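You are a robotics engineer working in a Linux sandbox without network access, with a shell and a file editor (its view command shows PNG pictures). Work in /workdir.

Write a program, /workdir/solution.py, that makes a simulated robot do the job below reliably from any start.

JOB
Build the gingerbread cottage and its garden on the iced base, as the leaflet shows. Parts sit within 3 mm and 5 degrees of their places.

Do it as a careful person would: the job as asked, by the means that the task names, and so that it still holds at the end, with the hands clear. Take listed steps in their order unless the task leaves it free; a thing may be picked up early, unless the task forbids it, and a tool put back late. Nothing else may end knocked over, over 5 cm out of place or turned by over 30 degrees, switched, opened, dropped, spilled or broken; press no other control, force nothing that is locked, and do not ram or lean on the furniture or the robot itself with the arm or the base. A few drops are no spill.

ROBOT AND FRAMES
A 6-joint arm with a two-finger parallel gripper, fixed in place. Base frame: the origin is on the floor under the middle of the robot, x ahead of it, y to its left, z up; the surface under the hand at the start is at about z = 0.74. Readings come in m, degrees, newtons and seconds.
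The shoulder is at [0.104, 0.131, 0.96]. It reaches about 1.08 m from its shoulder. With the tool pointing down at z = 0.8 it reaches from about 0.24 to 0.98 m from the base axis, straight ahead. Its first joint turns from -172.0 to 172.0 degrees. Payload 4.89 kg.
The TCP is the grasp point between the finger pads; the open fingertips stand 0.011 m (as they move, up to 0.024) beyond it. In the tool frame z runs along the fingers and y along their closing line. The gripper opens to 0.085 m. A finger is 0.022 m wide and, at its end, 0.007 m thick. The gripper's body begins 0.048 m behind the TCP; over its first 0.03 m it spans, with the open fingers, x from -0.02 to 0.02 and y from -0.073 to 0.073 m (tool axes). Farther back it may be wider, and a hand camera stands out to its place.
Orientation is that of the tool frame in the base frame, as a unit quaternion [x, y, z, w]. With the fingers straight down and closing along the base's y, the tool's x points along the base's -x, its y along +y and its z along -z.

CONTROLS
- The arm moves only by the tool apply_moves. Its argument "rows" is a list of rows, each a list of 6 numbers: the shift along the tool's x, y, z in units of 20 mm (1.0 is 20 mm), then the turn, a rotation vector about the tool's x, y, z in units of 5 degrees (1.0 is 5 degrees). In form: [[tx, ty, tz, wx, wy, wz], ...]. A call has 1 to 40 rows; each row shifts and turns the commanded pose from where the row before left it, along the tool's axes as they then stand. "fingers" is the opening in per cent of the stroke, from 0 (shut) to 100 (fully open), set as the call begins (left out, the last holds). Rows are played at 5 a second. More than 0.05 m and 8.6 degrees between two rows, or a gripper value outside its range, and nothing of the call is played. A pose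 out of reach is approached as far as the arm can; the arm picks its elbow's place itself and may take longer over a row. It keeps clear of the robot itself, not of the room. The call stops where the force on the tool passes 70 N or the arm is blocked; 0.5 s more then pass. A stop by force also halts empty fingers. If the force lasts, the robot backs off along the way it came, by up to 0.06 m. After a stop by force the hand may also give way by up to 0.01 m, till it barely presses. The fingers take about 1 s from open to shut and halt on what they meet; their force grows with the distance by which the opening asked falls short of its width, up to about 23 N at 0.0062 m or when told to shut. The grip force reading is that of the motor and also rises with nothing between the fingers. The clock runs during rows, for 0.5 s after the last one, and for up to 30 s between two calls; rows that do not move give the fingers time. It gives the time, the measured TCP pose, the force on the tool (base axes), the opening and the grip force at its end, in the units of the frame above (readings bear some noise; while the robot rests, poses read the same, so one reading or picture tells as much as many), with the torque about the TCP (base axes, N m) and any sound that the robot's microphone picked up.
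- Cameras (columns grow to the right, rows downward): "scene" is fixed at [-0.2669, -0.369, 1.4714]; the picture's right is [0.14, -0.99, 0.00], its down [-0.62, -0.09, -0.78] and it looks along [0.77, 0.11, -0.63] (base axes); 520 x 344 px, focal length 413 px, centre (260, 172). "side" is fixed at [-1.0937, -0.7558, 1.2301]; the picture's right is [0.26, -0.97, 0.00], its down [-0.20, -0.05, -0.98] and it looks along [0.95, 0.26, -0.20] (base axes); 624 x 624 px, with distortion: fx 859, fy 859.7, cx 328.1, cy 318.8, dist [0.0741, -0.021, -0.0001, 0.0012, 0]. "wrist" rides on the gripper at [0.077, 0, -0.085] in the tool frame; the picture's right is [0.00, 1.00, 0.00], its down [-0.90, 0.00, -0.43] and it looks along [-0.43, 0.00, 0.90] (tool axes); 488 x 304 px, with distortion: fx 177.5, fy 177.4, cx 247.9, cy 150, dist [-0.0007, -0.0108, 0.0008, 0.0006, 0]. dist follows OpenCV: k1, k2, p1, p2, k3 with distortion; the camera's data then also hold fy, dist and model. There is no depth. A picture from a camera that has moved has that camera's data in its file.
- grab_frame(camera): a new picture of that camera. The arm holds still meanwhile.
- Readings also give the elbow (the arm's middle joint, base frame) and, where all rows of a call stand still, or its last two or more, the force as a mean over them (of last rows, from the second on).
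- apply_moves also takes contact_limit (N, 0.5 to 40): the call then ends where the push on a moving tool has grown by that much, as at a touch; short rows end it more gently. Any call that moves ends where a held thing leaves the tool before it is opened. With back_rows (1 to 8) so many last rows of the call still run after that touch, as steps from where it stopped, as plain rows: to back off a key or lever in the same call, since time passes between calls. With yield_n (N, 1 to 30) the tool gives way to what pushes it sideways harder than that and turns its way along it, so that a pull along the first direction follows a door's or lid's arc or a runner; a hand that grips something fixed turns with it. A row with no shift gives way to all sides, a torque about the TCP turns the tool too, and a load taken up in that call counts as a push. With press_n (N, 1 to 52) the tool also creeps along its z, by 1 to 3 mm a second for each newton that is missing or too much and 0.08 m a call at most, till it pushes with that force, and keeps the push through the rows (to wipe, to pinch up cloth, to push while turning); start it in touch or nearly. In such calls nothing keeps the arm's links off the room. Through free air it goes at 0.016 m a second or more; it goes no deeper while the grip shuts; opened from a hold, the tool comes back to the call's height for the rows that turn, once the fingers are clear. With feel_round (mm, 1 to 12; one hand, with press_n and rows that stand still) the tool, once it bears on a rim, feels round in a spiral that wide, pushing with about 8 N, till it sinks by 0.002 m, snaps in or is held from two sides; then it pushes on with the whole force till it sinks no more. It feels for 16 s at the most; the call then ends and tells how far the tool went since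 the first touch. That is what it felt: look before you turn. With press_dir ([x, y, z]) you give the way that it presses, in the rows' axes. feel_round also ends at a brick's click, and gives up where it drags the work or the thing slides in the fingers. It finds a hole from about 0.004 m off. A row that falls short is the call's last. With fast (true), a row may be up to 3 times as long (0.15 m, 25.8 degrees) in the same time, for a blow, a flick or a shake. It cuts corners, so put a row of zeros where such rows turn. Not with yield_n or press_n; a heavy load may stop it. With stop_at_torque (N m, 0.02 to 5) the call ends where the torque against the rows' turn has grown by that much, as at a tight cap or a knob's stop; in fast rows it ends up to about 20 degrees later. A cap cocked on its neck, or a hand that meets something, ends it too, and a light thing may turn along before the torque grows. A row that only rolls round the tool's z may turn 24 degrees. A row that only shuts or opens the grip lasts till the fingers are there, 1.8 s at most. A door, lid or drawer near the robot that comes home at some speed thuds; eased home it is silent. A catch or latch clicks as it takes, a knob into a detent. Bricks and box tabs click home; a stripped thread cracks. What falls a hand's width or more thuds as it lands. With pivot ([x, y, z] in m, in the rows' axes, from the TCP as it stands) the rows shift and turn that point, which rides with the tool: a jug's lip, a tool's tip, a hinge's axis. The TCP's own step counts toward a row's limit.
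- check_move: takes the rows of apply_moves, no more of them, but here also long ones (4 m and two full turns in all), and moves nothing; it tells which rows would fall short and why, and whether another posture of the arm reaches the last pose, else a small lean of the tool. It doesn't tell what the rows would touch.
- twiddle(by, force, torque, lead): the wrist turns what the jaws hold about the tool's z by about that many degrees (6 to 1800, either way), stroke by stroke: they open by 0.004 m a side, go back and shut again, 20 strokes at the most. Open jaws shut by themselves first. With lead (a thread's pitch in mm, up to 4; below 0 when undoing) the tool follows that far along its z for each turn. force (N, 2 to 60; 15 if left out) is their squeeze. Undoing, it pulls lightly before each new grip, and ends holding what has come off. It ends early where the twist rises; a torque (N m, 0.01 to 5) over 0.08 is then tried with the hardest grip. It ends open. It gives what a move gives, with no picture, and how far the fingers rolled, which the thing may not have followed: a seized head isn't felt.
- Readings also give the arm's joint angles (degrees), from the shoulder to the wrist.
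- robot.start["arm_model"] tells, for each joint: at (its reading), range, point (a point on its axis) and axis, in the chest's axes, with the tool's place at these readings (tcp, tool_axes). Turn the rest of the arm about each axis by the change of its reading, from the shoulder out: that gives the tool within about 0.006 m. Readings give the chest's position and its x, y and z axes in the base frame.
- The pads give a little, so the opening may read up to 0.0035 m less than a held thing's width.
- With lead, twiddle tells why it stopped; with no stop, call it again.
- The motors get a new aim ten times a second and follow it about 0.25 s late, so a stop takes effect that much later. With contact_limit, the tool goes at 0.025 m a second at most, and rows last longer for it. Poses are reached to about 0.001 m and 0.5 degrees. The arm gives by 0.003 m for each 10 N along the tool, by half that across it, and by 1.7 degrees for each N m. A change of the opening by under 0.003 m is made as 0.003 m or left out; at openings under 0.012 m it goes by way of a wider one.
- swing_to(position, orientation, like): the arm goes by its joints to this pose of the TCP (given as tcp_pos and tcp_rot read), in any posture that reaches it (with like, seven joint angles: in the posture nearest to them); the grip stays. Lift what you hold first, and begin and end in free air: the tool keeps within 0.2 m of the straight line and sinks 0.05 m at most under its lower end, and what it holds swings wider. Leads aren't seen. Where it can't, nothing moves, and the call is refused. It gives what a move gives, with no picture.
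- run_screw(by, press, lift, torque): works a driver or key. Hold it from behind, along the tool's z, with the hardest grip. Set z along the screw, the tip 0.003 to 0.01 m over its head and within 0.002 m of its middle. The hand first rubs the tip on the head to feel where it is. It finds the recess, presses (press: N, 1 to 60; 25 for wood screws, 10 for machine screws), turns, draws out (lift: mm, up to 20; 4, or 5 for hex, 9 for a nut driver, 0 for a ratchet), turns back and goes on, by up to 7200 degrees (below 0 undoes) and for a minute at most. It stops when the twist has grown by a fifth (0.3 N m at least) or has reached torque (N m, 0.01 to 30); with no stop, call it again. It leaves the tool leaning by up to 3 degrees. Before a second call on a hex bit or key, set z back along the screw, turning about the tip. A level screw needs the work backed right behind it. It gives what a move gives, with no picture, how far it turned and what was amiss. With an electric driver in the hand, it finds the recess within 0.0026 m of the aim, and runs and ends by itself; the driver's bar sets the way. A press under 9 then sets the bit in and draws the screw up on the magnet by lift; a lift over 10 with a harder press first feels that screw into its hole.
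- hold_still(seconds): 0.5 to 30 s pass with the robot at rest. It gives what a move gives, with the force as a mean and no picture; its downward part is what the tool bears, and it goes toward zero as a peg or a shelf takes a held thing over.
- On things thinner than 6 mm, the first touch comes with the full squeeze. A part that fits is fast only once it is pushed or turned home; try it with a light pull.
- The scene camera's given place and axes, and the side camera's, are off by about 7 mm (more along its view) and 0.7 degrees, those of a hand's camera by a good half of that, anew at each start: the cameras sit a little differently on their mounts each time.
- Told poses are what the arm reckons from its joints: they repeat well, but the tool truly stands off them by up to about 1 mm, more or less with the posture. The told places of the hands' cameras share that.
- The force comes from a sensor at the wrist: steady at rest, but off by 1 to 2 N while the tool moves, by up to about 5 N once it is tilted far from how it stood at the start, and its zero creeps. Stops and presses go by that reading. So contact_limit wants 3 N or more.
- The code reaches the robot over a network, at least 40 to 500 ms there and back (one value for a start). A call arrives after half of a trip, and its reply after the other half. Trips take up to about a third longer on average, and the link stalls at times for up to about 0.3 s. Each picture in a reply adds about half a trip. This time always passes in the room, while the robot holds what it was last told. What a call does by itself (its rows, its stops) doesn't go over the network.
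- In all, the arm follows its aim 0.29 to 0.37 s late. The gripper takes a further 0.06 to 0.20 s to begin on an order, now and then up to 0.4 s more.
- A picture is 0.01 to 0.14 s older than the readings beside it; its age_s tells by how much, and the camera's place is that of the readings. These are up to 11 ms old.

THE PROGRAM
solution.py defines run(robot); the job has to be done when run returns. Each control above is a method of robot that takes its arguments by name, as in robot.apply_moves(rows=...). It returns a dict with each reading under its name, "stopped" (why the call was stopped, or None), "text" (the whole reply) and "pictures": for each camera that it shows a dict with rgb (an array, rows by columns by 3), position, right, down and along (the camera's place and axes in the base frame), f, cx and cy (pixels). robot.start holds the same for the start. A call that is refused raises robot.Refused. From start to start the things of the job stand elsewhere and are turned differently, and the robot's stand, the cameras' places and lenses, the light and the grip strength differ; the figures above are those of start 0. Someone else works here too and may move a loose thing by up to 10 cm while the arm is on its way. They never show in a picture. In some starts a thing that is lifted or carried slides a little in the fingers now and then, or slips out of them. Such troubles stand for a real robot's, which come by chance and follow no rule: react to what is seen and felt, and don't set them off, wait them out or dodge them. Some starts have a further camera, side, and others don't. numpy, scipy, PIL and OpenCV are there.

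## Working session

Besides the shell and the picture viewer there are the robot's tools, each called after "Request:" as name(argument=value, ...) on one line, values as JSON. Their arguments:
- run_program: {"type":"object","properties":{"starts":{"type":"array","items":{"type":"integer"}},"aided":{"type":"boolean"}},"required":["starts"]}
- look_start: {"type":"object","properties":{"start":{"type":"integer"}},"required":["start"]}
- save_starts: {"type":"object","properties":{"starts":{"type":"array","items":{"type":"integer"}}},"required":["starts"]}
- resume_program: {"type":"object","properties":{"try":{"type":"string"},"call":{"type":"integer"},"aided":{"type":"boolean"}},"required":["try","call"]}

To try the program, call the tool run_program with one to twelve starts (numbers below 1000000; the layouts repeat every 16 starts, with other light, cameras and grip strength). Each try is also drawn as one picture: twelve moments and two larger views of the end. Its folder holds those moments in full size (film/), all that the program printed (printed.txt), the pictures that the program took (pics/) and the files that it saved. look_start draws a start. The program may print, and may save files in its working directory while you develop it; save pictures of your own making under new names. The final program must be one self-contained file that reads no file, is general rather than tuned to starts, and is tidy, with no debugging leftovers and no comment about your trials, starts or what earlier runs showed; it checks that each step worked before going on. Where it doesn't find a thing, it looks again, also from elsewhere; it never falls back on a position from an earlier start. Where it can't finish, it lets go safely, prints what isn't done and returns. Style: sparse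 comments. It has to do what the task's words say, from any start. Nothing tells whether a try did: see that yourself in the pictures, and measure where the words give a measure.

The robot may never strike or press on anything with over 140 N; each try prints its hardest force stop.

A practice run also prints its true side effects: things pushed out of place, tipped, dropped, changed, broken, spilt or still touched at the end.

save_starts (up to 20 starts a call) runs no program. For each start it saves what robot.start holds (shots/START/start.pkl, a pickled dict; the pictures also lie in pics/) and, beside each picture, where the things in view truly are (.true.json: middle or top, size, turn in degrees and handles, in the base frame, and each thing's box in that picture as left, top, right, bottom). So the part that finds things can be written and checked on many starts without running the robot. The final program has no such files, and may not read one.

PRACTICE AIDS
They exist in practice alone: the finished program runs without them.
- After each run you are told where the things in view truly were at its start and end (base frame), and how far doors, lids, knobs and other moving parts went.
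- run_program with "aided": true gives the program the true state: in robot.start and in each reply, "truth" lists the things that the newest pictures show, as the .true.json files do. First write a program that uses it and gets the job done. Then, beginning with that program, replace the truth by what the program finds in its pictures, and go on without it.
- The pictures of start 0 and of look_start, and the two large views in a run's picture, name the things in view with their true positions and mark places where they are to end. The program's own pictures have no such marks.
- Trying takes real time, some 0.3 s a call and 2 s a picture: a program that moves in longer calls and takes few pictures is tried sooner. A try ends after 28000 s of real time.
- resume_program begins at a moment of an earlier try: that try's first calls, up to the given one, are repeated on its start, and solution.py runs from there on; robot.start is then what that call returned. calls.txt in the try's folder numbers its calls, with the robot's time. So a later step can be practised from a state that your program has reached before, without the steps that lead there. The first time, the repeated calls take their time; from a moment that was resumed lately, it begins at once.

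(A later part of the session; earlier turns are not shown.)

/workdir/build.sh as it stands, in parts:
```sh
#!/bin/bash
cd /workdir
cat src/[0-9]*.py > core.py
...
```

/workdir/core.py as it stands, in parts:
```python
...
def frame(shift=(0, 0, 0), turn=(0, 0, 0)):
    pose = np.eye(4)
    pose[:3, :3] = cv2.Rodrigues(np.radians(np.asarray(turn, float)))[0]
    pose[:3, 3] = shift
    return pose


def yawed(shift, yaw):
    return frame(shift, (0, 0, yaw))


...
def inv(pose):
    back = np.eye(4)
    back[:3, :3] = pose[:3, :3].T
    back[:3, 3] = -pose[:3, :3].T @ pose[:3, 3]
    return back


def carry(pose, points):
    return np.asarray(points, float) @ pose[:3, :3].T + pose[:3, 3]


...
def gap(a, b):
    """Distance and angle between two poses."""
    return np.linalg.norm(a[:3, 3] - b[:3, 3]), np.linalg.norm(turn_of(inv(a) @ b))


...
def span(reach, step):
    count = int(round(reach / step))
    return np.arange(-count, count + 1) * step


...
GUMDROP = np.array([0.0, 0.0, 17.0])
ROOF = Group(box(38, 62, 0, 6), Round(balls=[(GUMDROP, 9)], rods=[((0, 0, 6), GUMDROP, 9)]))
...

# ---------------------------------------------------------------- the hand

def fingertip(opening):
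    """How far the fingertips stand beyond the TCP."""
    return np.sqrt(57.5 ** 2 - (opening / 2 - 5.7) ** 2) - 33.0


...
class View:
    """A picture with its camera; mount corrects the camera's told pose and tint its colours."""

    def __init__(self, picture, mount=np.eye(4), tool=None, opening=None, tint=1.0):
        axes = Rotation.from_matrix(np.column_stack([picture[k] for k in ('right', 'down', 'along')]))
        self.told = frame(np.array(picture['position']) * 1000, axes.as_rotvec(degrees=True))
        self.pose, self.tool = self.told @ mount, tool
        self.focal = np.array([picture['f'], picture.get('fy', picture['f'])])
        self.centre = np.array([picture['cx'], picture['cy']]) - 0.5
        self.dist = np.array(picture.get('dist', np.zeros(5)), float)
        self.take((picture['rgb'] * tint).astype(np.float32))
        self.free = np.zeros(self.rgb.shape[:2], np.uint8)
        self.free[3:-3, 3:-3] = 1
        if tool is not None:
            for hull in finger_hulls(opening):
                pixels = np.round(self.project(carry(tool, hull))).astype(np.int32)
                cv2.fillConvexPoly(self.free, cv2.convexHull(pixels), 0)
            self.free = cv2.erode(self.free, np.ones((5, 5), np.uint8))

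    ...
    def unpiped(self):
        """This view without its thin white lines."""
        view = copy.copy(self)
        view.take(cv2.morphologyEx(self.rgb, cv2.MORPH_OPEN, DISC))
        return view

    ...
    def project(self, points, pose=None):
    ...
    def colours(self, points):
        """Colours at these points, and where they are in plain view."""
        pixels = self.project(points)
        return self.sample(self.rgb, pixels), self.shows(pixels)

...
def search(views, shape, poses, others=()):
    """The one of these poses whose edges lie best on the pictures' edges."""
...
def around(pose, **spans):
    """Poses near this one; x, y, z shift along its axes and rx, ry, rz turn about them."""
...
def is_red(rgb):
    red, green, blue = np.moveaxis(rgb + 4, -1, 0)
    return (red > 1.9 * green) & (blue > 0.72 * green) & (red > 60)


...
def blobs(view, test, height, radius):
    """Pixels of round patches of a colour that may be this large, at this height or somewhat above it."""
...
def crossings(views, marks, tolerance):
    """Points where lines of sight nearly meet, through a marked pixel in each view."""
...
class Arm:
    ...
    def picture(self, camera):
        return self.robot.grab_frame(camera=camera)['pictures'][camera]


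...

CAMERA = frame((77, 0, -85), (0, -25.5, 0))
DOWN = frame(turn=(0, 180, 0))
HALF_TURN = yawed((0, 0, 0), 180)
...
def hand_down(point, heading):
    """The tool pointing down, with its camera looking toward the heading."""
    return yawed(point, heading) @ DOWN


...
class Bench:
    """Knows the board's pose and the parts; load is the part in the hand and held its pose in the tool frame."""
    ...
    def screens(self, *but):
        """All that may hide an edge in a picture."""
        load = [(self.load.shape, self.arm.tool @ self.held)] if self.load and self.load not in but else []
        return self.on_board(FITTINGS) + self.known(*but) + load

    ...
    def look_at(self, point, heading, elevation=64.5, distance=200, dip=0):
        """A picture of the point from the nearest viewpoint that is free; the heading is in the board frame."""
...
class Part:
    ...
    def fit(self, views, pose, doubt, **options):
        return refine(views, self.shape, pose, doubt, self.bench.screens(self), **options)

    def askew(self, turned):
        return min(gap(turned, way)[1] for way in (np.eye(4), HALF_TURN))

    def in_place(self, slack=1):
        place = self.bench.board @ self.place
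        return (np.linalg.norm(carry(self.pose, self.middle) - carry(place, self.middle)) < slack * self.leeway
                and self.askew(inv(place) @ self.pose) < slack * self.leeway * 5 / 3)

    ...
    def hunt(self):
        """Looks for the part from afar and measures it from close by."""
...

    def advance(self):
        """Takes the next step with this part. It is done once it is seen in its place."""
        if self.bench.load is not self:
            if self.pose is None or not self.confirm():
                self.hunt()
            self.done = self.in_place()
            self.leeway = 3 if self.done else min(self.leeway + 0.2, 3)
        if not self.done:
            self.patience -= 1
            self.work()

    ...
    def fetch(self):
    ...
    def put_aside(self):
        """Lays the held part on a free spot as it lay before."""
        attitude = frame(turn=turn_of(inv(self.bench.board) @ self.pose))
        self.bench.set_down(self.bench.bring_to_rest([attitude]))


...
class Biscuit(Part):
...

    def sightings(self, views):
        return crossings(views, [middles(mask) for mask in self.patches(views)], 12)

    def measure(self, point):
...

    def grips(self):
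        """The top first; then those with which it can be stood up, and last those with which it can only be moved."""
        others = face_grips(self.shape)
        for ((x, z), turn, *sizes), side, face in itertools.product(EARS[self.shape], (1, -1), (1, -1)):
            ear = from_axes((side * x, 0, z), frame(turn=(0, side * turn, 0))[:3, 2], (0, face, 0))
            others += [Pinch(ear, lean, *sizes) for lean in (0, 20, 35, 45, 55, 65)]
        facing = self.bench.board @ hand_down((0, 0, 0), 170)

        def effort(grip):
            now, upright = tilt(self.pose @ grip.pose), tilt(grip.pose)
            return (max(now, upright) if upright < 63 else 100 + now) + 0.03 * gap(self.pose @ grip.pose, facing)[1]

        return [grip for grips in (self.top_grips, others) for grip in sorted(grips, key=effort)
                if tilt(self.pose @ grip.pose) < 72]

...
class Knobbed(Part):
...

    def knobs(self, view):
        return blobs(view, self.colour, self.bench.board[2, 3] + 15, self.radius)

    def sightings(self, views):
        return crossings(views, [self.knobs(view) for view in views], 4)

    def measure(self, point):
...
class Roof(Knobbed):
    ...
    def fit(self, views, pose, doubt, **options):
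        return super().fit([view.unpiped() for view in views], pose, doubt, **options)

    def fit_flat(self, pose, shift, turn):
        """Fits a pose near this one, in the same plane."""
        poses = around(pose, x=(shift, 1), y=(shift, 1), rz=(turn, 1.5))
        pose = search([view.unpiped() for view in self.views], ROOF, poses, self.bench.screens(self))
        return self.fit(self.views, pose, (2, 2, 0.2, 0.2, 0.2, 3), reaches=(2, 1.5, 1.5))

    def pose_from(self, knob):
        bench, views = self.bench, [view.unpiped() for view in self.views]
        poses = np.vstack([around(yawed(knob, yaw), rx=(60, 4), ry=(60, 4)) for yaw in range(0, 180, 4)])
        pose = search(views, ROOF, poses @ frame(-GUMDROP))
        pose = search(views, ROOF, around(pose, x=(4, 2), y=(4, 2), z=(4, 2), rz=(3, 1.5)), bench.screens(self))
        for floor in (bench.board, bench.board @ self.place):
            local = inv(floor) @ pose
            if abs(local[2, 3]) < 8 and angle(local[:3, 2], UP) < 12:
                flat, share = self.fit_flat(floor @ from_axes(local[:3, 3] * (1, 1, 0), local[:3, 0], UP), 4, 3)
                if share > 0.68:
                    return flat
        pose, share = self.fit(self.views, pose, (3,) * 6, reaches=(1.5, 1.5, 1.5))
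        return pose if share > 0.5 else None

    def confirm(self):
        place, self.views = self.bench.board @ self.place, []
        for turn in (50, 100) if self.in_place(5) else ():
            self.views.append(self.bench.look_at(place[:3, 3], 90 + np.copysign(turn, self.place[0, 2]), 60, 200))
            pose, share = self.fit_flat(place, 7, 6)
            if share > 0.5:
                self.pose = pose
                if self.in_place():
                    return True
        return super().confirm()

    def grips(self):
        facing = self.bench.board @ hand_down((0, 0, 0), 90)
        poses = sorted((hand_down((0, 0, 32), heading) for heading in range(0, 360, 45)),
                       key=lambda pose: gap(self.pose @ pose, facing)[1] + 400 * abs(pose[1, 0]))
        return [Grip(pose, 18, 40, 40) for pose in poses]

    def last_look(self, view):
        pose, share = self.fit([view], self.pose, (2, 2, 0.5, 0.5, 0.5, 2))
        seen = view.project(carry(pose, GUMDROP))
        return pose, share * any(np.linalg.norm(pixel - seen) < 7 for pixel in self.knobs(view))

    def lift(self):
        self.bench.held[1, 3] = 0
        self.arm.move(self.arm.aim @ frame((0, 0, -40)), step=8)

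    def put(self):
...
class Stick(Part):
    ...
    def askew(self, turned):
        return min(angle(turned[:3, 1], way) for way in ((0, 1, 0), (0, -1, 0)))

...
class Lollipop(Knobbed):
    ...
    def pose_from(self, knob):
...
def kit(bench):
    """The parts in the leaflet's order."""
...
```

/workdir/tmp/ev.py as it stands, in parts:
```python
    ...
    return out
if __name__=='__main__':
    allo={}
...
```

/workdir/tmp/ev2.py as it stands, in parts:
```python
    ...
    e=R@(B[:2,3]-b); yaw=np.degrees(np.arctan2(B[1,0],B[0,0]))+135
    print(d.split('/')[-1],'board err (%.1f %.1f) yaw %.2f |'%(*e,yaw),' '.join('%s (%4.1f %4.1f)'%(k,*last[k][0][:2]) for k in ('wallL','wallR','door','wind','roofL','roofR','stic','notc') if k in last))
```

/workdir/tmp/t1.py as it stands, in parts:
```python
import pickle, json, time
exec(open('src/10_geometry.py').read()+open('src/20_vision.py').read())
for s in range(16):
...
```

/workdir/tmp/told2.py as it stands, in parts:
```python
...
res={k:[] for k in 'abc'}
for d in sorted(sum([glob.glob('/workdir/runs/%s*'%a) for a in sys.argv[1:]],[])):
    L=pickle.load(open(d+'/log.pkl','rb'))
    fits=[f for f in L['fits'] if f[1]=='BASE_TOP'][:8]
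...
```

```bash
cd /workdir; python3 - <<'E'
p='src/20_vision.py'; s=open(p).read()
s=s.replace("""# ---------------------------------------------------------------- the hand

def fingertip""","""# ---------------------------------------------------------------- the hand

CAMERA = frame((77, 0, -85), (0, -25.5, 0))


def fingertip""")
s=s.replace('''    """A picture with its camera; mount corrects the camera's told pose and tint its colours."""
''','''    """A picture with its camera; mount corrects the camera's pose and tint its colours. tool is given for the hand's camera."""
''')
s=s.replace("""        self.told = frame(np.array(picture['position']) * 1000, axes.as_rotvec(degrees=True))
""","""        eye = np.array(picture['position']) * 1000 if tool is None else carry(tool, CAMERA[:3, 3])
        self.told = frame(eye, axes.as_rotvec(degrees=True))
""")
open(p,'w').write(s)
p='src/40_bench.py'; s=open(p).read()
s=s.replace("CAMERA = frame((77, 0, -85), (0, -25.5, 0))\n","")
open(p,'w').write(s)
p='src/50_parts.py'; s=open(p).read()
a=s.index("    def pose_from(self, knob):\n        bench, views = self.bench, [view.unpiped()"); b=s.index("    def grips(self):\n        facing = self.bench.board @ hand_down((0, 0, 0), 90)\n        poses = sorted((hand_down((0, 0, 32)")
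s=s[:a]+'''    def pose_from(self, knob):
        bench, views = self.bench, [view.unpiped() for view in self.views]
        for floor in (bench.board, bench.board @ self.place):
            x, y, z = carry(inv(floor), knob) - GUMDROP
            if abs(z) < 7:
                pose, share = self.fit_flat(search(views, ROOF, around(floor @ frame((x, y, 0)), rz=(90, 2))), 4, 4.5)
                if share > 0.68:
                    return pose
        poses = np.vstack([around(yawed(knob, yaw), rx=(60, 4), ry=(60, 4)) for yaw in range(0, 180, 4)])
        pose = search(views, ROOF, poses @ frame(-GUMDROP))
        pose = search(views, ROOF, around(pose, x=(4, 2), y=(4, 2), z=(4, 2), rz=(3, 1.5)), bench.screens(self))
        pose, share = self.fit(self.views, pose, (3,) * 6, reaches=(1.5, 1.5, 1.5))
        return pose if share > 0.5 else None

    @staticmethod
    def shows_gumdrop(view, pose):
        spots = GUMDROP + [(x, y, 0) for x in span(4, 1) for y in span(6, 1)]
        return is_red(view.colours(carry(pose, spots))[0]).mean() > 0.6

    def confirm(self):
        place, self.views = self.bench.board @ self.place, []
        for turn in (50, 100) if self.in_place(5) else ():
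            self.views.append(self.bench.look_at(place[:3, 3], 90 + np.copysign(turn, self.place[0, 2]), 60, 200))
            pose, share = self.fit_flat(place, 9, 6)
            if share > 0.5 and self.shows_gumdrop(self.views[-1], pose):
                self.pose = pose
                if self.in_place():
                    return True
        return super().confirm()

    def work(self):
        """The candy stick rests on both roofs, so it is taken off first."""
        stick = next(part for part in self.bench.parts if isinstance(part, Stick))
        if self.bench.load is not self and stick.pose is not None and stick.in_place(10):
            stick.done = False
            stick.locate()
            if stick.in_place(10):
                stick.fetch()
                stick.put_aside()
        else:
            super().work()

'''+s[b:]
s=s.replace("""        seen = view.project(carry(pose, GUMDROP))
        return pose, share * any(np.linalg.norm(pixel - seen) < 7 for pixel in self.knobs(view))
""","""        return pose, share * self.shows_gumdrop(view, pose)
""")
s=s.replace("""    def advance(self):""","""    def locate(self):
        if self.pose is None or not self.confirm():
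            self.hunt()

    def advance(self):""")
s=s.replace("""            if self.pose is None or not self.confirm():
                self.hunt()
            self.done =""","""            self.locate()
            self.done =""")
s=s.replace("""    def knobs(self, view):
        return blobs(view, self.colour, self.bench.board[2, 3] + 15, self.radius)

    def sightings(self, views):
        return crossings(views, [self.knobs(view) for view in views], 4)
""","""    def sightings(self, views):
        return crossings(views, [blobs(view, self.colour, self.bench.board[2, 3] + 15, self.radius) for view in views], 4)
""")
open(p,'w').write(s)
E
./build.sh; cat > tmp/rooftest.py <<'E'
import sys,glob,pickle,numpy as np
sys.path.insert(0,'/workdir')
from core import *
from multiprocessing import Pool
def one(d):
    L=pickle.load(open(d+'/log.pkl','rb')); out=[]
    b=Bench.__new__(Bench); b.load=None; b.arm=None; b.board=L['fits'][-1][6]; b.parts=kit(b)
    def V(n):
        v=View(*L['views'][n]); v.told[:3,3]=np.array(L['views'][n][0]['position'])*1000; v.pose=v.told@L['views'][n][1]; return v
    seen=set()
    for k,f in reversed(list(enumerate(L['fits']))):
        if f[1]!='ROOF' or tuple(f[0]) in seen: continue
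        seen.add(tuple(f[0])); views=[V(n) for n in f[0]]; loc=inv(b.board)@f[3]
        up=loc[2,3]>80
        for p in b.parts[:4]: p.pose=b.board@p.place if up else None
        r=b.parts[4 if loc[0,3]<-30 else 5]
        spots = GUMDROP + [(x, y, 0) for x in span(4, 1) for y in span(6, 1)]
        g=[is_red(views[-1].colours(carry(f[3]@frame((0,dy,0)),spots))[0]).mean() for dy in (0,7,-7,10,-10)]
        line='%s fit#%d v%s %.2f z%.0f gum %s'%(d[-11:],k,f[0],f[4],loc[2,3],np.round(g,2))
        if len(views)==2:
            r.views=views; near=[p for p in r.sightings(views) if np.linalg.norm(p-carry(f[3],GUMDROP))<25]
            if near:
                p=r.pose_from(near[0])
                line+=' new '+('None' if p is None else '%.1f %.1f'%(gap(p,f[3])[0],r.askew(inv(p)@f[3])))
            else: line+=' no knob'
        out.append(line)
    return out
if __name__=='__main__':
    with Pool(4) as P:
        for o in P.map(one,sorted(sum([glob.glob('/workdir/runs/%s*'%a) for a in sys.argv[1:]],[]))): print('\n'.join(o))
E
time python3 tmp/rooftest.py 041 038 > tmp/rooftest.txt; wc -l tmp/rooftest.txt; python3 - <<'E'
import re,numpy as np
g=[]
for l in open('/workdir/tmp/rooftest.txt'):
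    v=list(map(float,re.search(r'gum \[(.*?)\]',l).group(1).split())); g.append(v)
    m=re.search(r'new (\S+) ?(\S*)',l)
    bad=v[0]<0.8 or max(v[3:])>0.55 or 'no knob' in l or (m and (m.group(1)=='None' or float(m.group(1))>1 or float(m.group(2))>1.5))
    if bad: print(l.strip())
print(np.percentile(g,[5,50,95],axis=0))
E
```

```text
343 tmp/rooftest.txt
038_start11 fit#34 v[44] 0.54 z108 gum [0.99 0.63 0.79 0.4  0.56]
038_start11 fit#31 v[40, 41] 0.89 z0 gum [1.   0.55 0.82 0.32 0.59] new 0.0 0.0
038_start11 fit#7 v[12, 13] 0.93 z0 gum [1.   0.5  0.8  0.27 0.57] new 0.0 0.0
038_start12 fit#427 v[345] 0.67 z107 gum [1.   0.66 0.79 0.43 0.56]
038_start12 fit#340 v[287] 0.70 z107 gum [1.   0.63 0.79 0.4  0.56]
038_start12 fit#48 v[93] 0.69 z107 gum [1.   0.65 0.79 0.42 0.56]
038_start12 fit#34 v[77] 0.00 z0 gum [0. 0. 0. 0. 0.]
038_start15 fit#54 v[56] 0.52 z107 gum [1.   0.64 0.79 0.41 0.56]
038_start16 fit#77 v[90] 0.61 z106 gum [0.97 0.54 0.79 0.31 0.56]
038_start20 fit#121 v[113] 0.68 z107 gum [1.   0.64 0.82 0.41 0.59]
038_start20 fit#104 v[99] 0.70 z107 gum [1.   0.63 0.83 0.4  0.6 ]
038_start20 fit#96 v[92] 0.68 z106 gum [0.99 0.61 0.82 0.38 0.59]
038_start20 fit#88 v[85] 0.68 z106 gum [0.99 0.62 0.82 0.39 0.59]
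038_start20 fit#57 v[56] 0.67 z108 gum [1.   0.63 0.79 0.4  0.56]
041_start17 fit#43 v[70, 71] 0.71 z-1 gum [1.   0.58 0.63 0.35 0.4 ] new 2.8 10.2
041_start21 fit#89 v[107] 0.65 z109 gum [0.63 1.   0.11 1.   0.  ]
041_start21 fit#81 v[96] 0.59 z109 gum [0.65 1.   0.12 1.   0.  ]
041_start21 fit#76 v[90] 0.61 z109 gum [0.94 0.98 0.44 0.75 0.21]
041_start22 fit#34 v[53, 54] 0.88 z0 gum [0.96 0.46 0.82 0.23 0.59] new 0.0 0.0
041_start22 fit#7 v[12, 13] 0.94 z0 gum [0.95 0.48 0.78 0.25 0.56] new 0.0 0.0
041_start24 fit#7 v[12, 13] 0.91 z0 gum [0.98 0.46 0.85 0.23 0.62] new 0.1 0.1
041_start25 fit#203 v[256, 258] 0.74 z114 gum [1.   0.68 0.85 0.44 0.62] new 2.7 6.7
041_start25 fit#202 v[256, 257] 0.39 z116 gum [1.   0.79 0.73 0.56 0.5 ] new 21.5 89.9
041_start25 fit#201 v[254, 255] 0.43 z107 gum [0.21 0.08 0.1  0.01 0.03] new 10.5 0.2
041_start25 fit#192 v[244, 245] 0.80 z115 gum [1.   0.71 0.71 0.48 0.48] new 5.5 6.5
041_start25 fit#191 v[242, 243] 0.46 z107 gum [0.14 0.05 0.07 0.01 0.03] new 11.3 0.2
041_start25 fit#190 v[242] 0.47 z107 gum [0.21 0.15 0.05 0.08 0.02]
041_start25 fit#187 v[238, 239] 0.70 z114 gum [1.   0.7  0.74 0.47 0.5 ] new 1.9 4.7
041_start25 fit#183 v[230, 231] 0.43 z107 gum [0.2  0.06 0.11 0.01 0.03] new 10.6 0.2
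041_start25 fit#180 v[228] 0.91 z114 gum [0.79 0.56 0.68 0.44 0.45]
041_start25 fit#178 v[224, 225] 0.48 z107 gum [0.21 0.07 0.12 0.02 0.04] new 10.6 0.1
041_start25 fit#177 v[224] 0.46 z107 gum [0.26 0.2  0.06 0.1  0.02]
041_start25 fit#171 v[214, 215] 0.74 z115 gum [1.   0.73 0.72 0.5  0.49] new 4.9 4.3
041_start25 fit#167 v[206, 207] 0.49 z107 gum [0.08 0.03 0.04 0.   0.01] new 11.9 0.1
041_start25 fit#166 v[206] 0.46 z107 gum [0.18 0.16 0.03 0.09 0.  ]
041_start25 fit#162 v[200, 201] 0.47 z107 gum [0.17 0.06 0.09 0.01 0.02] new 10.6 0.1
041_start25 fit#157 v[194, 195] 0.45 z107 gum [0.21 0.08 0.12 0.03 0.04] new 10.6 0.1
041_start25 fit#156 v[194] 0.47 z107 gum [0.28 0.21 0.08 0.11 0.03]
041_start25 fit#153 v[190, 191] 0.79 z115 gum [1.   0.68 0.75 0.44 0.52] new 2.2 4.6
041_start25 fit#149 v[182, 183] 0.50 z107 gum [0.09 0.03 0.05 0.01 0.02] new 11.6 0.0
041_start25 fit#148 v[182] 0.44 z107 gum [0.17 0.14 0.03 0.07 0.  ]
041_start25 fit#145 v[178, 179] 0.75 z115 gum [1.   0.68 0.73 0.45 0.5 ] new 1.6 4.4
041_start25 fit#141 v[170, 171] 0.46 z107 gum [0.23 0.1  0.1  0.03 0.03] new 10.5 0.2
041_start25 fit#140 v[170] 0.43 z107 gum [0.28 0.22 0.08 0.13 0.03]
041_start25 fit#137 v[166, 167] 0.80 z115 gum [1.   0.7  0.74 0.47 0.51] new 4.5 4.6
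041_start25 fit#133 v[158, 159] 0.48 z107 gum [0.2  0.07 0.11 0.02 0.04] new 10.6 0.1
041_start25 fit#132 v[158] 0.47 z107 gum [0.26 0.18 0.08 0.1  0.03]
041_start25 fit#128 v[152, 153] 0.43 z107 gum [0.21 0.07 0.12 0.02 0.04] new 10.5 0.1
041_start25 fit#123 v[146, 147] 0.46 z107 gum [0.2  0.07 0.1  0.02 0.04] new 10.5 0.0
041_start25 fit#119 v[142, 143] 0.72 z115 gum [1.   0.68 0.71 0.45 0.48] new 2.0 4.5
041_start25 fit#115 v[134, 135] 0.45 z107 gum [0.24 0.09 0.13 0.02 0.05] new 10.5 0.1
041_start25 fit#110 v[128, 129] 0.45 z107 gum [0.24 0.09 0.12 0.03 0.04] new 10.5 0.2
041_start25 fit#109 v[128] 0.46 z107 gum [0.28 0.21 0.08 0.12 0.02]
041_start25 fit#106 v[124, 125] 0.77 z115 gum [1.   0.68 0.74 0.45 0.51] new 5.1 4.6
041_start25 fit#103 v[118, 119] 0.70 z115 gum [1.   0.7  0.72 0.47 0.49] new 2.1 4.7
041_start25 fit#99 v[110, 111] 0.46 z107 gum [0.18 0.08 0.08 0.03 0.02] new 10.9 0.1
041_start25 fit#98 v[110] 0.47 z107 gum [0.24 0.19 0.05 0.1  0.01]
041_start25 fit#94 v[104, 105] 0.45 z107 gum [0.2  0.08 0.09 0.02 0.02] new 10.7 0.1
041_start25 fit#93 v[104] 0.44 z107 gum [0.29 0.24 0.08 0.14 0.03]
041_start25 fit#90 v[100, 101] 0.55 z67 gum [1.   0.89 0.9  0.66 0.67] new 1.6 0.4
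041_start25 fit#89 v[94, 95] 0.29 z61 gum [1.   0.94 0.7  0.74 0.47] new None
041_start25 fit#88 v[93, 95] 0.26 z65 gum [1.   0.67 0.72 0.44 0.49] new None
041_start25 fit#87 v[92, 95] 0.28 z62 gum [1.   0.75 0.66 0.52 0.43] new None
041_start25 fit#86 v[93, 94] 0.29 z70 gum [0.98 0.74 0.44 0.5  0.21] new None
041_start25 fit#85 v[92, 94] 0.25 z59 gum [1.   0.55 0.88 0.32 0.65] new None
041_start25 fit#84 v[92, 93] 0.30 z63 gum [1.   0.63 0.82 0.4  0.59] new None
041_start25 fit#82 v[90] 0.57 z64 gum [0.99 0.64 0.79 0.41 0.56]
041_start25 fit#79 v[87, 88] 0.50 z61 gum [1.   0.91 1.   0.71 0.96] new 0.2 0.1
041_start25 fit#77 v[84, 85] 0.30 z110 gum [0. 0. 0. 0. 0.] no knob
041_start25 fit#76 v[84] 0.46 z110 gum [0. 0. 0. 0. 0.]
041_start25 fit#73 v[79, 81] 0.64 z73 gum [1.   0.78 0.57 0.55 0.34] new 1.7 0.9
041_start25 fit#72 v[79, 80] 0.35 z73 gum [1.   1.   1.   0.98 1.  ] new None
041_start25 fit#71 v[76, 77] 0.36 z111 gum [0. 0. 0. 0. 0.] no knob
041_start25 fit#70 v[76] 0.53 z110 gum [0. 0. 0. 0. 0.]
041_start25 fit#67 v[72, 73] 0.63 z111 gum [1.   0.72 0.78 0.49 0.55] new None
041_start25 fit#65 v[71, 73] 0.27 z100 gum [0.97 0.61 0.97 0.38 0.79] new None
041_start25 fit#64 v[71, 72] 0.36 z107 gum [1.   0.71 0.79 0.48 0.56] new None
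041_start25 fit#63 v[69, 70] 0.70 z109 gum [1.   0.64 0.6  0.41 0.37] new 1.8 4.8
041_start25 fit#62 v[69] 0.61 z109 gum [0.99 0.83 0.56 0.6  0.33]
041_start26 fit#48 v[63, 64] 0.82 z106 gum [1.   0.68 0.79 0.45 0.56] new 0.3 0.6
041_start26 fit#44 v[55, 56] 0.82 z109 gum [1.   0.7  0.7  0.47 0.47] new 2.2 3.9
041_start26 fit#40 v[49, 50] 0.51 z100 gum [1.   0.65 0.89 0.42 0.66] new 11.1 48.9
041_start26 fit#32 v[40] 0.99 z0 gum [0.66 0.44 0.3  0.28 0.16]
041_start27 fit#33 v[39, 40] 0.92 z0 gum [0.99 0.55 0.81 0.32 0.58] new 0.0 0.0
041_start27 fit#7 v[12, 13] 0.93 z0 gum [1.   0.55 0.81 0.32 0.58] new 0.0 0.0
[[0.21  0.081 0.08  0.03  0.021]
 [1.    0.62  0.71  0.4   0.48 ]
 [1.    0.749 0.799 0.52  0.569]]
real	2m10.497s
user	2m19.590s
sys	0m12.355s
```

```bash
cd /workdir && wc -l src/*.py && cat build.sh && cat src/10_geometry.py
```

```text
  265 src/10_geometry.py
  391 src/20_vision.py
  153 src/30_arm.py
  374 src/40_bench.py
  713 src/50_parts.py
   99 src/dbg.py
 1995 total
#!/bin/bash
cd /workdir
cat src/[0-9]*.py > core.py
if [ "$1" = final ]; then cp core.py solution.py; else cat core.py src/dbg.py $1 > solution.py; fi
python3 -c "import solution"
"""Builds the gingerbread cottage and its garden. Lengths are in mm, angles in degrees.

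The board frame has its origin on the board under the middle of the iced base, x toward the
garden, y toward the back of the cottage and z up.
"""
import contextlib
import copy
import itertools

import cv2
import numpy as np
from scipy.optimize import least_squares
from scipy.spatial.transform import Rotation

UP = np.array([0.0, 0.0, 1.0])


class Trouble(Exception):
    """A step did not work."""


class Slipped(Trouble):
    """The held part has left the fingers."""


# ---------------------------------------------------------------- poses

def frame(shift=(0, 0, 0), turn=(0, 0, 0)):
    pose = np.eye(4)
    pose[:3, :3] = cv2.Rodrigues(np.radians(np.asarray(turn, float)))[0]
    pose[:3, 3] = shift
    return pose


def yawed(shift, yaw):
    return frame(shift, (0, 0, yaw))


def from_axes(origin, x, z):
    z = unit(z)
    y = unit(np.cross(z, x))
    pose = frame(origin)
    pose[:3, :3] = np.column_stack([np.cross(y, z), y, z])
    return pose


def levelled(pose):
    """The pose, rolled about its y till its x is level."""
    x = np.cross(pose[:3, 1], UP)
    return from_axes(pose[:3, 3], x, np.cross(x, pose[:3, 1]))


def inv(pose):
    back = np.eye(4)
    back[:3, :3] = pose[:3, :3].T
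    back[:3, 3] = -pose[:3, :3].T @ pose[:3, 3]
    return back


def carry(pose, points):
    return np.asarray(points, float) @ pose[:3, :3].T + pose[:3, 3]


def turn_of(pose):
    return Rotation.from_matrix(pose[:3, :3]).as_rotvec(degrees=True)


def raised(pose, height):
    return frame(UP * height) @ pose


def unit(v):
    v = np.asarray(v, float)
    return v / np.maximum(np.linalg.norm(v, axis=-1, keepdims=True), 1e-9)


def gap(a, b):
    """Distance and angle between two poses."""
    return np.linalg.norm(a[:3, 3] - b[:3, 3]), np.linalg.norm(turn_of(inv(a) @ b))


def angle(a, b):
    return np.degrees(np.arccos(np.clip(unit(a) @ unit(b), -1, 1)))


def span(reach, step):
    count = int(round(reach / step))
    return np.arange(-count, count + 1) * step


# ---------------------------------------------------------------- shapes

def line(a, b, spacing=2.0, inset=1.0):
    """Rows of point and tangent along a straight edge."""
    a, b = np.asarray(a, float), np.asarray(b, float)
    length = np.linalg.norm(b - a)
    if length < 3 * inset:
        return np.zeros((0, 6))
    at = np.linspace(inset, length - inset, max(2, int(length / spacing)))
    way = (b - a) / length
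    return np.column_stack([a + at[:, None] * way, np.tile(way, (len(at), 1))])


def ring(centre, axis, radius, count):
    basis = from_axes(centre, np.roll(axis, 1) + (0.3, 0.5, 0.1), axis)[:3, :3]
    turn = np.linspace(0, 2 * np.pi, count, endpoint=False)
    out = np.column_stack([np.cos(turn), np.sin(turn), 0 * turn]) @ basis.T
    return np.column_stack([centre + radius * out, np.cross(basis[:, 2], out)])


class Prism:
    """An outline in x and z, drawn out along y."""
    GRAIN = 0.25

    def __init__(self, outline, half):
        self.outline, self.half = np.array(outline, float), half
        low, high = self.outline.min(0), self.outline.max(0)
        self.low, self.high = np.array([low[0], -half, low[1]]), np.array([high[0], half, high[1]])
        self.middle = (self.low + self.high) / 2
        self.corner = low - 2
        filled = np.zeros(((high - low + 4) / self.GRAIN).astype(int)[::-1] + 1, np.uint8)
        cv2.fillPoly(filled, [np.round((self.outline - self.corner) / self.GRAIN).astype(np.int32)], 1)
        self.inside = cv2.erode(filled, np.ones((3, 3), np.uint8)) > 0
        self.outside = cv2.distanceTransform(1 - filled, cv2.DIST_L2, 5) * self.GRAIN
        rims = []
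        for before, here, after in zip(np.roll(self.outline, 1, 0), self.outline, np.roll(self.outline, -1, 0)):
            rims += [line((here[0], y, here[1]), (after[0], y, after[1])) for y in (-half, half)]
            if unit(here - before) @ unit(after - here) < 0.6:
                rims.append(line((here[0], -half, here[1]), (here[0], half, here[1]), min(2.0, half / 5)))
        self.rims = np.vstack(rims)

    def edges(self, eye):
        return self.rims[~self.hides(self.rims[:, :3], eye)]

    def face(self, spacing):
        """Evenly spread points of the middle plane."""
        xs, zs = (self.middle[k] + span(self.high[k] - self.middle[k] - spacing / 2, spacing) for k in (0, 2))
        points = np.array([(x, 0, z) for x in xs for z in zs])
        return points[self.inside[self.cell(points)]]

    def cell(self, points):
        index = np.round((points[..., ::2] - self.corner) / self.GRAIN).astype(int)
        index = np.clip(index, 0, np.array(self.inside.shape[::-1]) - 1)
        return index[..., 1], index[..., 0]

    def hides(self, points, eye):
        ray = eye - points
        ray = np.where(abs(ray) < 1e-6, 1e-6, ray)
        ends = np.stack([(self.low + 0.02 - points) / ray, (self.high - 0.02 - points) / ray])
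        enter, leave = np.maximum(ends.min(0).max(1), 0), np.minimum(ends.max(0).min(1), 1)
        at = enter[:, None] + (leave - enter)[:, None] * np.linspace(0, 1, 40)
        samples = points[:, None] + at[..., None] * ray[:, None]
        return (leave > enter) & self.inside[self.cell(samples)].any(1)

    def distance(self, points):
        near = np.clip(points, self.low, self.high)
        return np.hypot(np.linalg.norm(points - near, axis=-1), self.outside[self.cell(near)])


def box(half_x, half_y, bottom, top):
    return Prism([(-half_x, bottom), (half_x, bottom), (half_x, top), (-half_x, top)], half_y)


def biscuit(right_half):
    return Prism(right_half + [(-x, z) for x, z in right_half[::-1] if x], 3.5)


class Round:
    """Balls (centre, radius) and rods (end, end, radius); their edges depend on the view."""

    def __init__(self, balls=(), rods=()):
        self.balls = [(np.array(c, float), r) for c, r in balls]
        self.rods = [(np.array(a, float), np.array(b, float), r) for a, b, r in rods]

    def edges(self, eye):
        rims = []
        for centre, radius in self.balls:
            sine = radius / np.linalg.norm(eye - centre)
            way = unit(eye - centre)
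            rims.append(ring(centre + way * radius * sine, way, radius * np.sqrt(1 - sine ** 2), 48))
        for a, b, radius in self.rods:
            way = unit(b - a)
            out = eye - a - way * ((eye - a) @ way)
            sine = radius / max(np.linalg.norm(out), radius)
            side = np.cross(way, unit(out)) * np.sqrt(1 - sine ** 2)
            for sign in (-1, 1):
                offset = radius * (unit(out) * sine + sign * side)
                rims.append(line(a + offset, b + offset))
            rims += [ring(end, way, radius, 20) for end in (a, b)]
        rims = np.vstack(rims)
        return rims[~self.hides(rims[:, :3], eye)]

    def distance(self, points):
        apart = [np.linalg.norm(points - centre, axis=-1) - radius for centre, radius in self.balls]
        for a, b, radius in self.rods:
            way, length = unit(b - a), np.linalg.norm(b - a)
            along = (points - a) @ way
            across = np.linalg.norm(points - a - along[..., None] * way, axis=-1)
            apart.append(np.maximum(across - radius, abs(along - length / 2) - length / 2))
        return np.min(apart, axis=0)

    def hides(self, points, eye):
        samples = points[:, None] + unit(eye - points)[:, None] * np.arange(0.5, 90, 1.5)[:, None]
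        return (self.distance(samples) < -0.2).any(1)


class Group:
    """A shape with attachments that hide things and take up room, but show no edges."""

    def __init__(self, main, *others):
        self.main, self.all = main, (main, *others)

    def edges(self, eye):
        rims = self.main.edges(eye)
        return rims[~self.hides(rims[:, :3], eye)]

    def hides(self, points, eye):
        return np.any([shape.hides(points, eye) for shape in self.all], axis=0)

    def distance(self, points):
        return np.min([shape.distance(points) for shape in self.all], axis=0)


class Icing:
    """The edges of the base's white top; the white lies to the left of each tangent."""
    bright_left = True

    def __init__(self):
        rims = [line((-105, -95, ICING), (105, -95, ICING), 5), line((125, -75, ICING), (125, 75, ICING), 5),
                line((105, 95, ICING), (-105, 95, ICING), 5), line((-125, 75, ICING), (-125, -75, ICING), 5)]
        for cut in CUTS:
            cut = np.column_stack([cut, np.full(len(cut), ICING)])
            rims += [line(a, b, 3, 2) for a, b in zip(cut, np.roll(cut, -1, 0))]
        self.rims = np.vstack(rims + [ring(np.array([*HOLE, ICING]), -UP, 3.4, 12)])

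    def edges(self, eye):
        return self.rims


TABLE = 740.0
BOARD_THICKNESS = 10.0
ICING = 18.0
SLOT_FLOOR = 8.0
HOUSE = np.array([-30.0, 5.0])
TREE = np.array([78.0, -35.0])
HOLE = np.array([82.0, 52.0])
CROSS_ARM = np.array([(-4.2, 4.2), (-4.2, 18.7), (4.2, 18.7)])
CUTS = [HOUSE + (x, 0) + np.array([(-4.2, -58.7), (-4.2, 58.7), (4.2, 58.7), (4.2, -58.7)]) for x in (-42, 42)]
CUTS.append(TREE + np.vstack([CROSS_ARM @ yawed((0, 0, 0), 90 * k)[:2, :2] for k in range(4)]))

BASE_TOP = Icing()
WALL = biscuit([(58, 0), (58, 66), (46.2, 66), (44.2, 64), (44.2, 36), (35.8, 36), (35.8, 64), (33.8, 66)])
GABLE = biscuit([(37.8, 0), (37.8, 28), (46.2, 28), (46.2, 0), (60, 0), (60, 52), (70.5, 62.5), (63.5, 69.5),
                 (56, 62), (0, 118)])
TREE_SIDE = [(18, 0), (18, 12), (32, 12), (20, 38), (27, 38), (14.5, 60), (20, 60)]
NOTCHED_TREE = biscuit(TREE_SIDE + [(11.5, 82), (6.2, 82), (4.2, 80), (4.2, 40)])
POINTED_TREE = biscuit([(4.2, 42), (4.2, 0)] + TREE_SIDE + [(0, 104)])
GUMDROP = np.array([0.0, 0.0, 17.0])
ROOF = Group(box(38, 62, 0, 6), Round(balls=[(GUMDROP, 9)], rods=[((0, 0, 6), GUMDROP, 9)]))
STICK = Round(rods=[((0, -60, 0), (0, 60, 0), 6)])
STRIPE_PITCH = 15.0
BALL = Round(balls=[((0, 0, 0), 14.4)])
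TIP = np.array([0.0, 0.0, -66.0])
LOLLIPOP = Round(balls=[((0, 0, 0), 14.4), (TIP + 1.2 * UP, 1.2)], rods=[((0, 0, -14), (0, 0, -61), 2.5)])
NIB = Group(Round(balls=[(2.5 * UP, 2.5)]), Round(rods=[(2.5 * UP, 60 * UP, 2.6)]))
```

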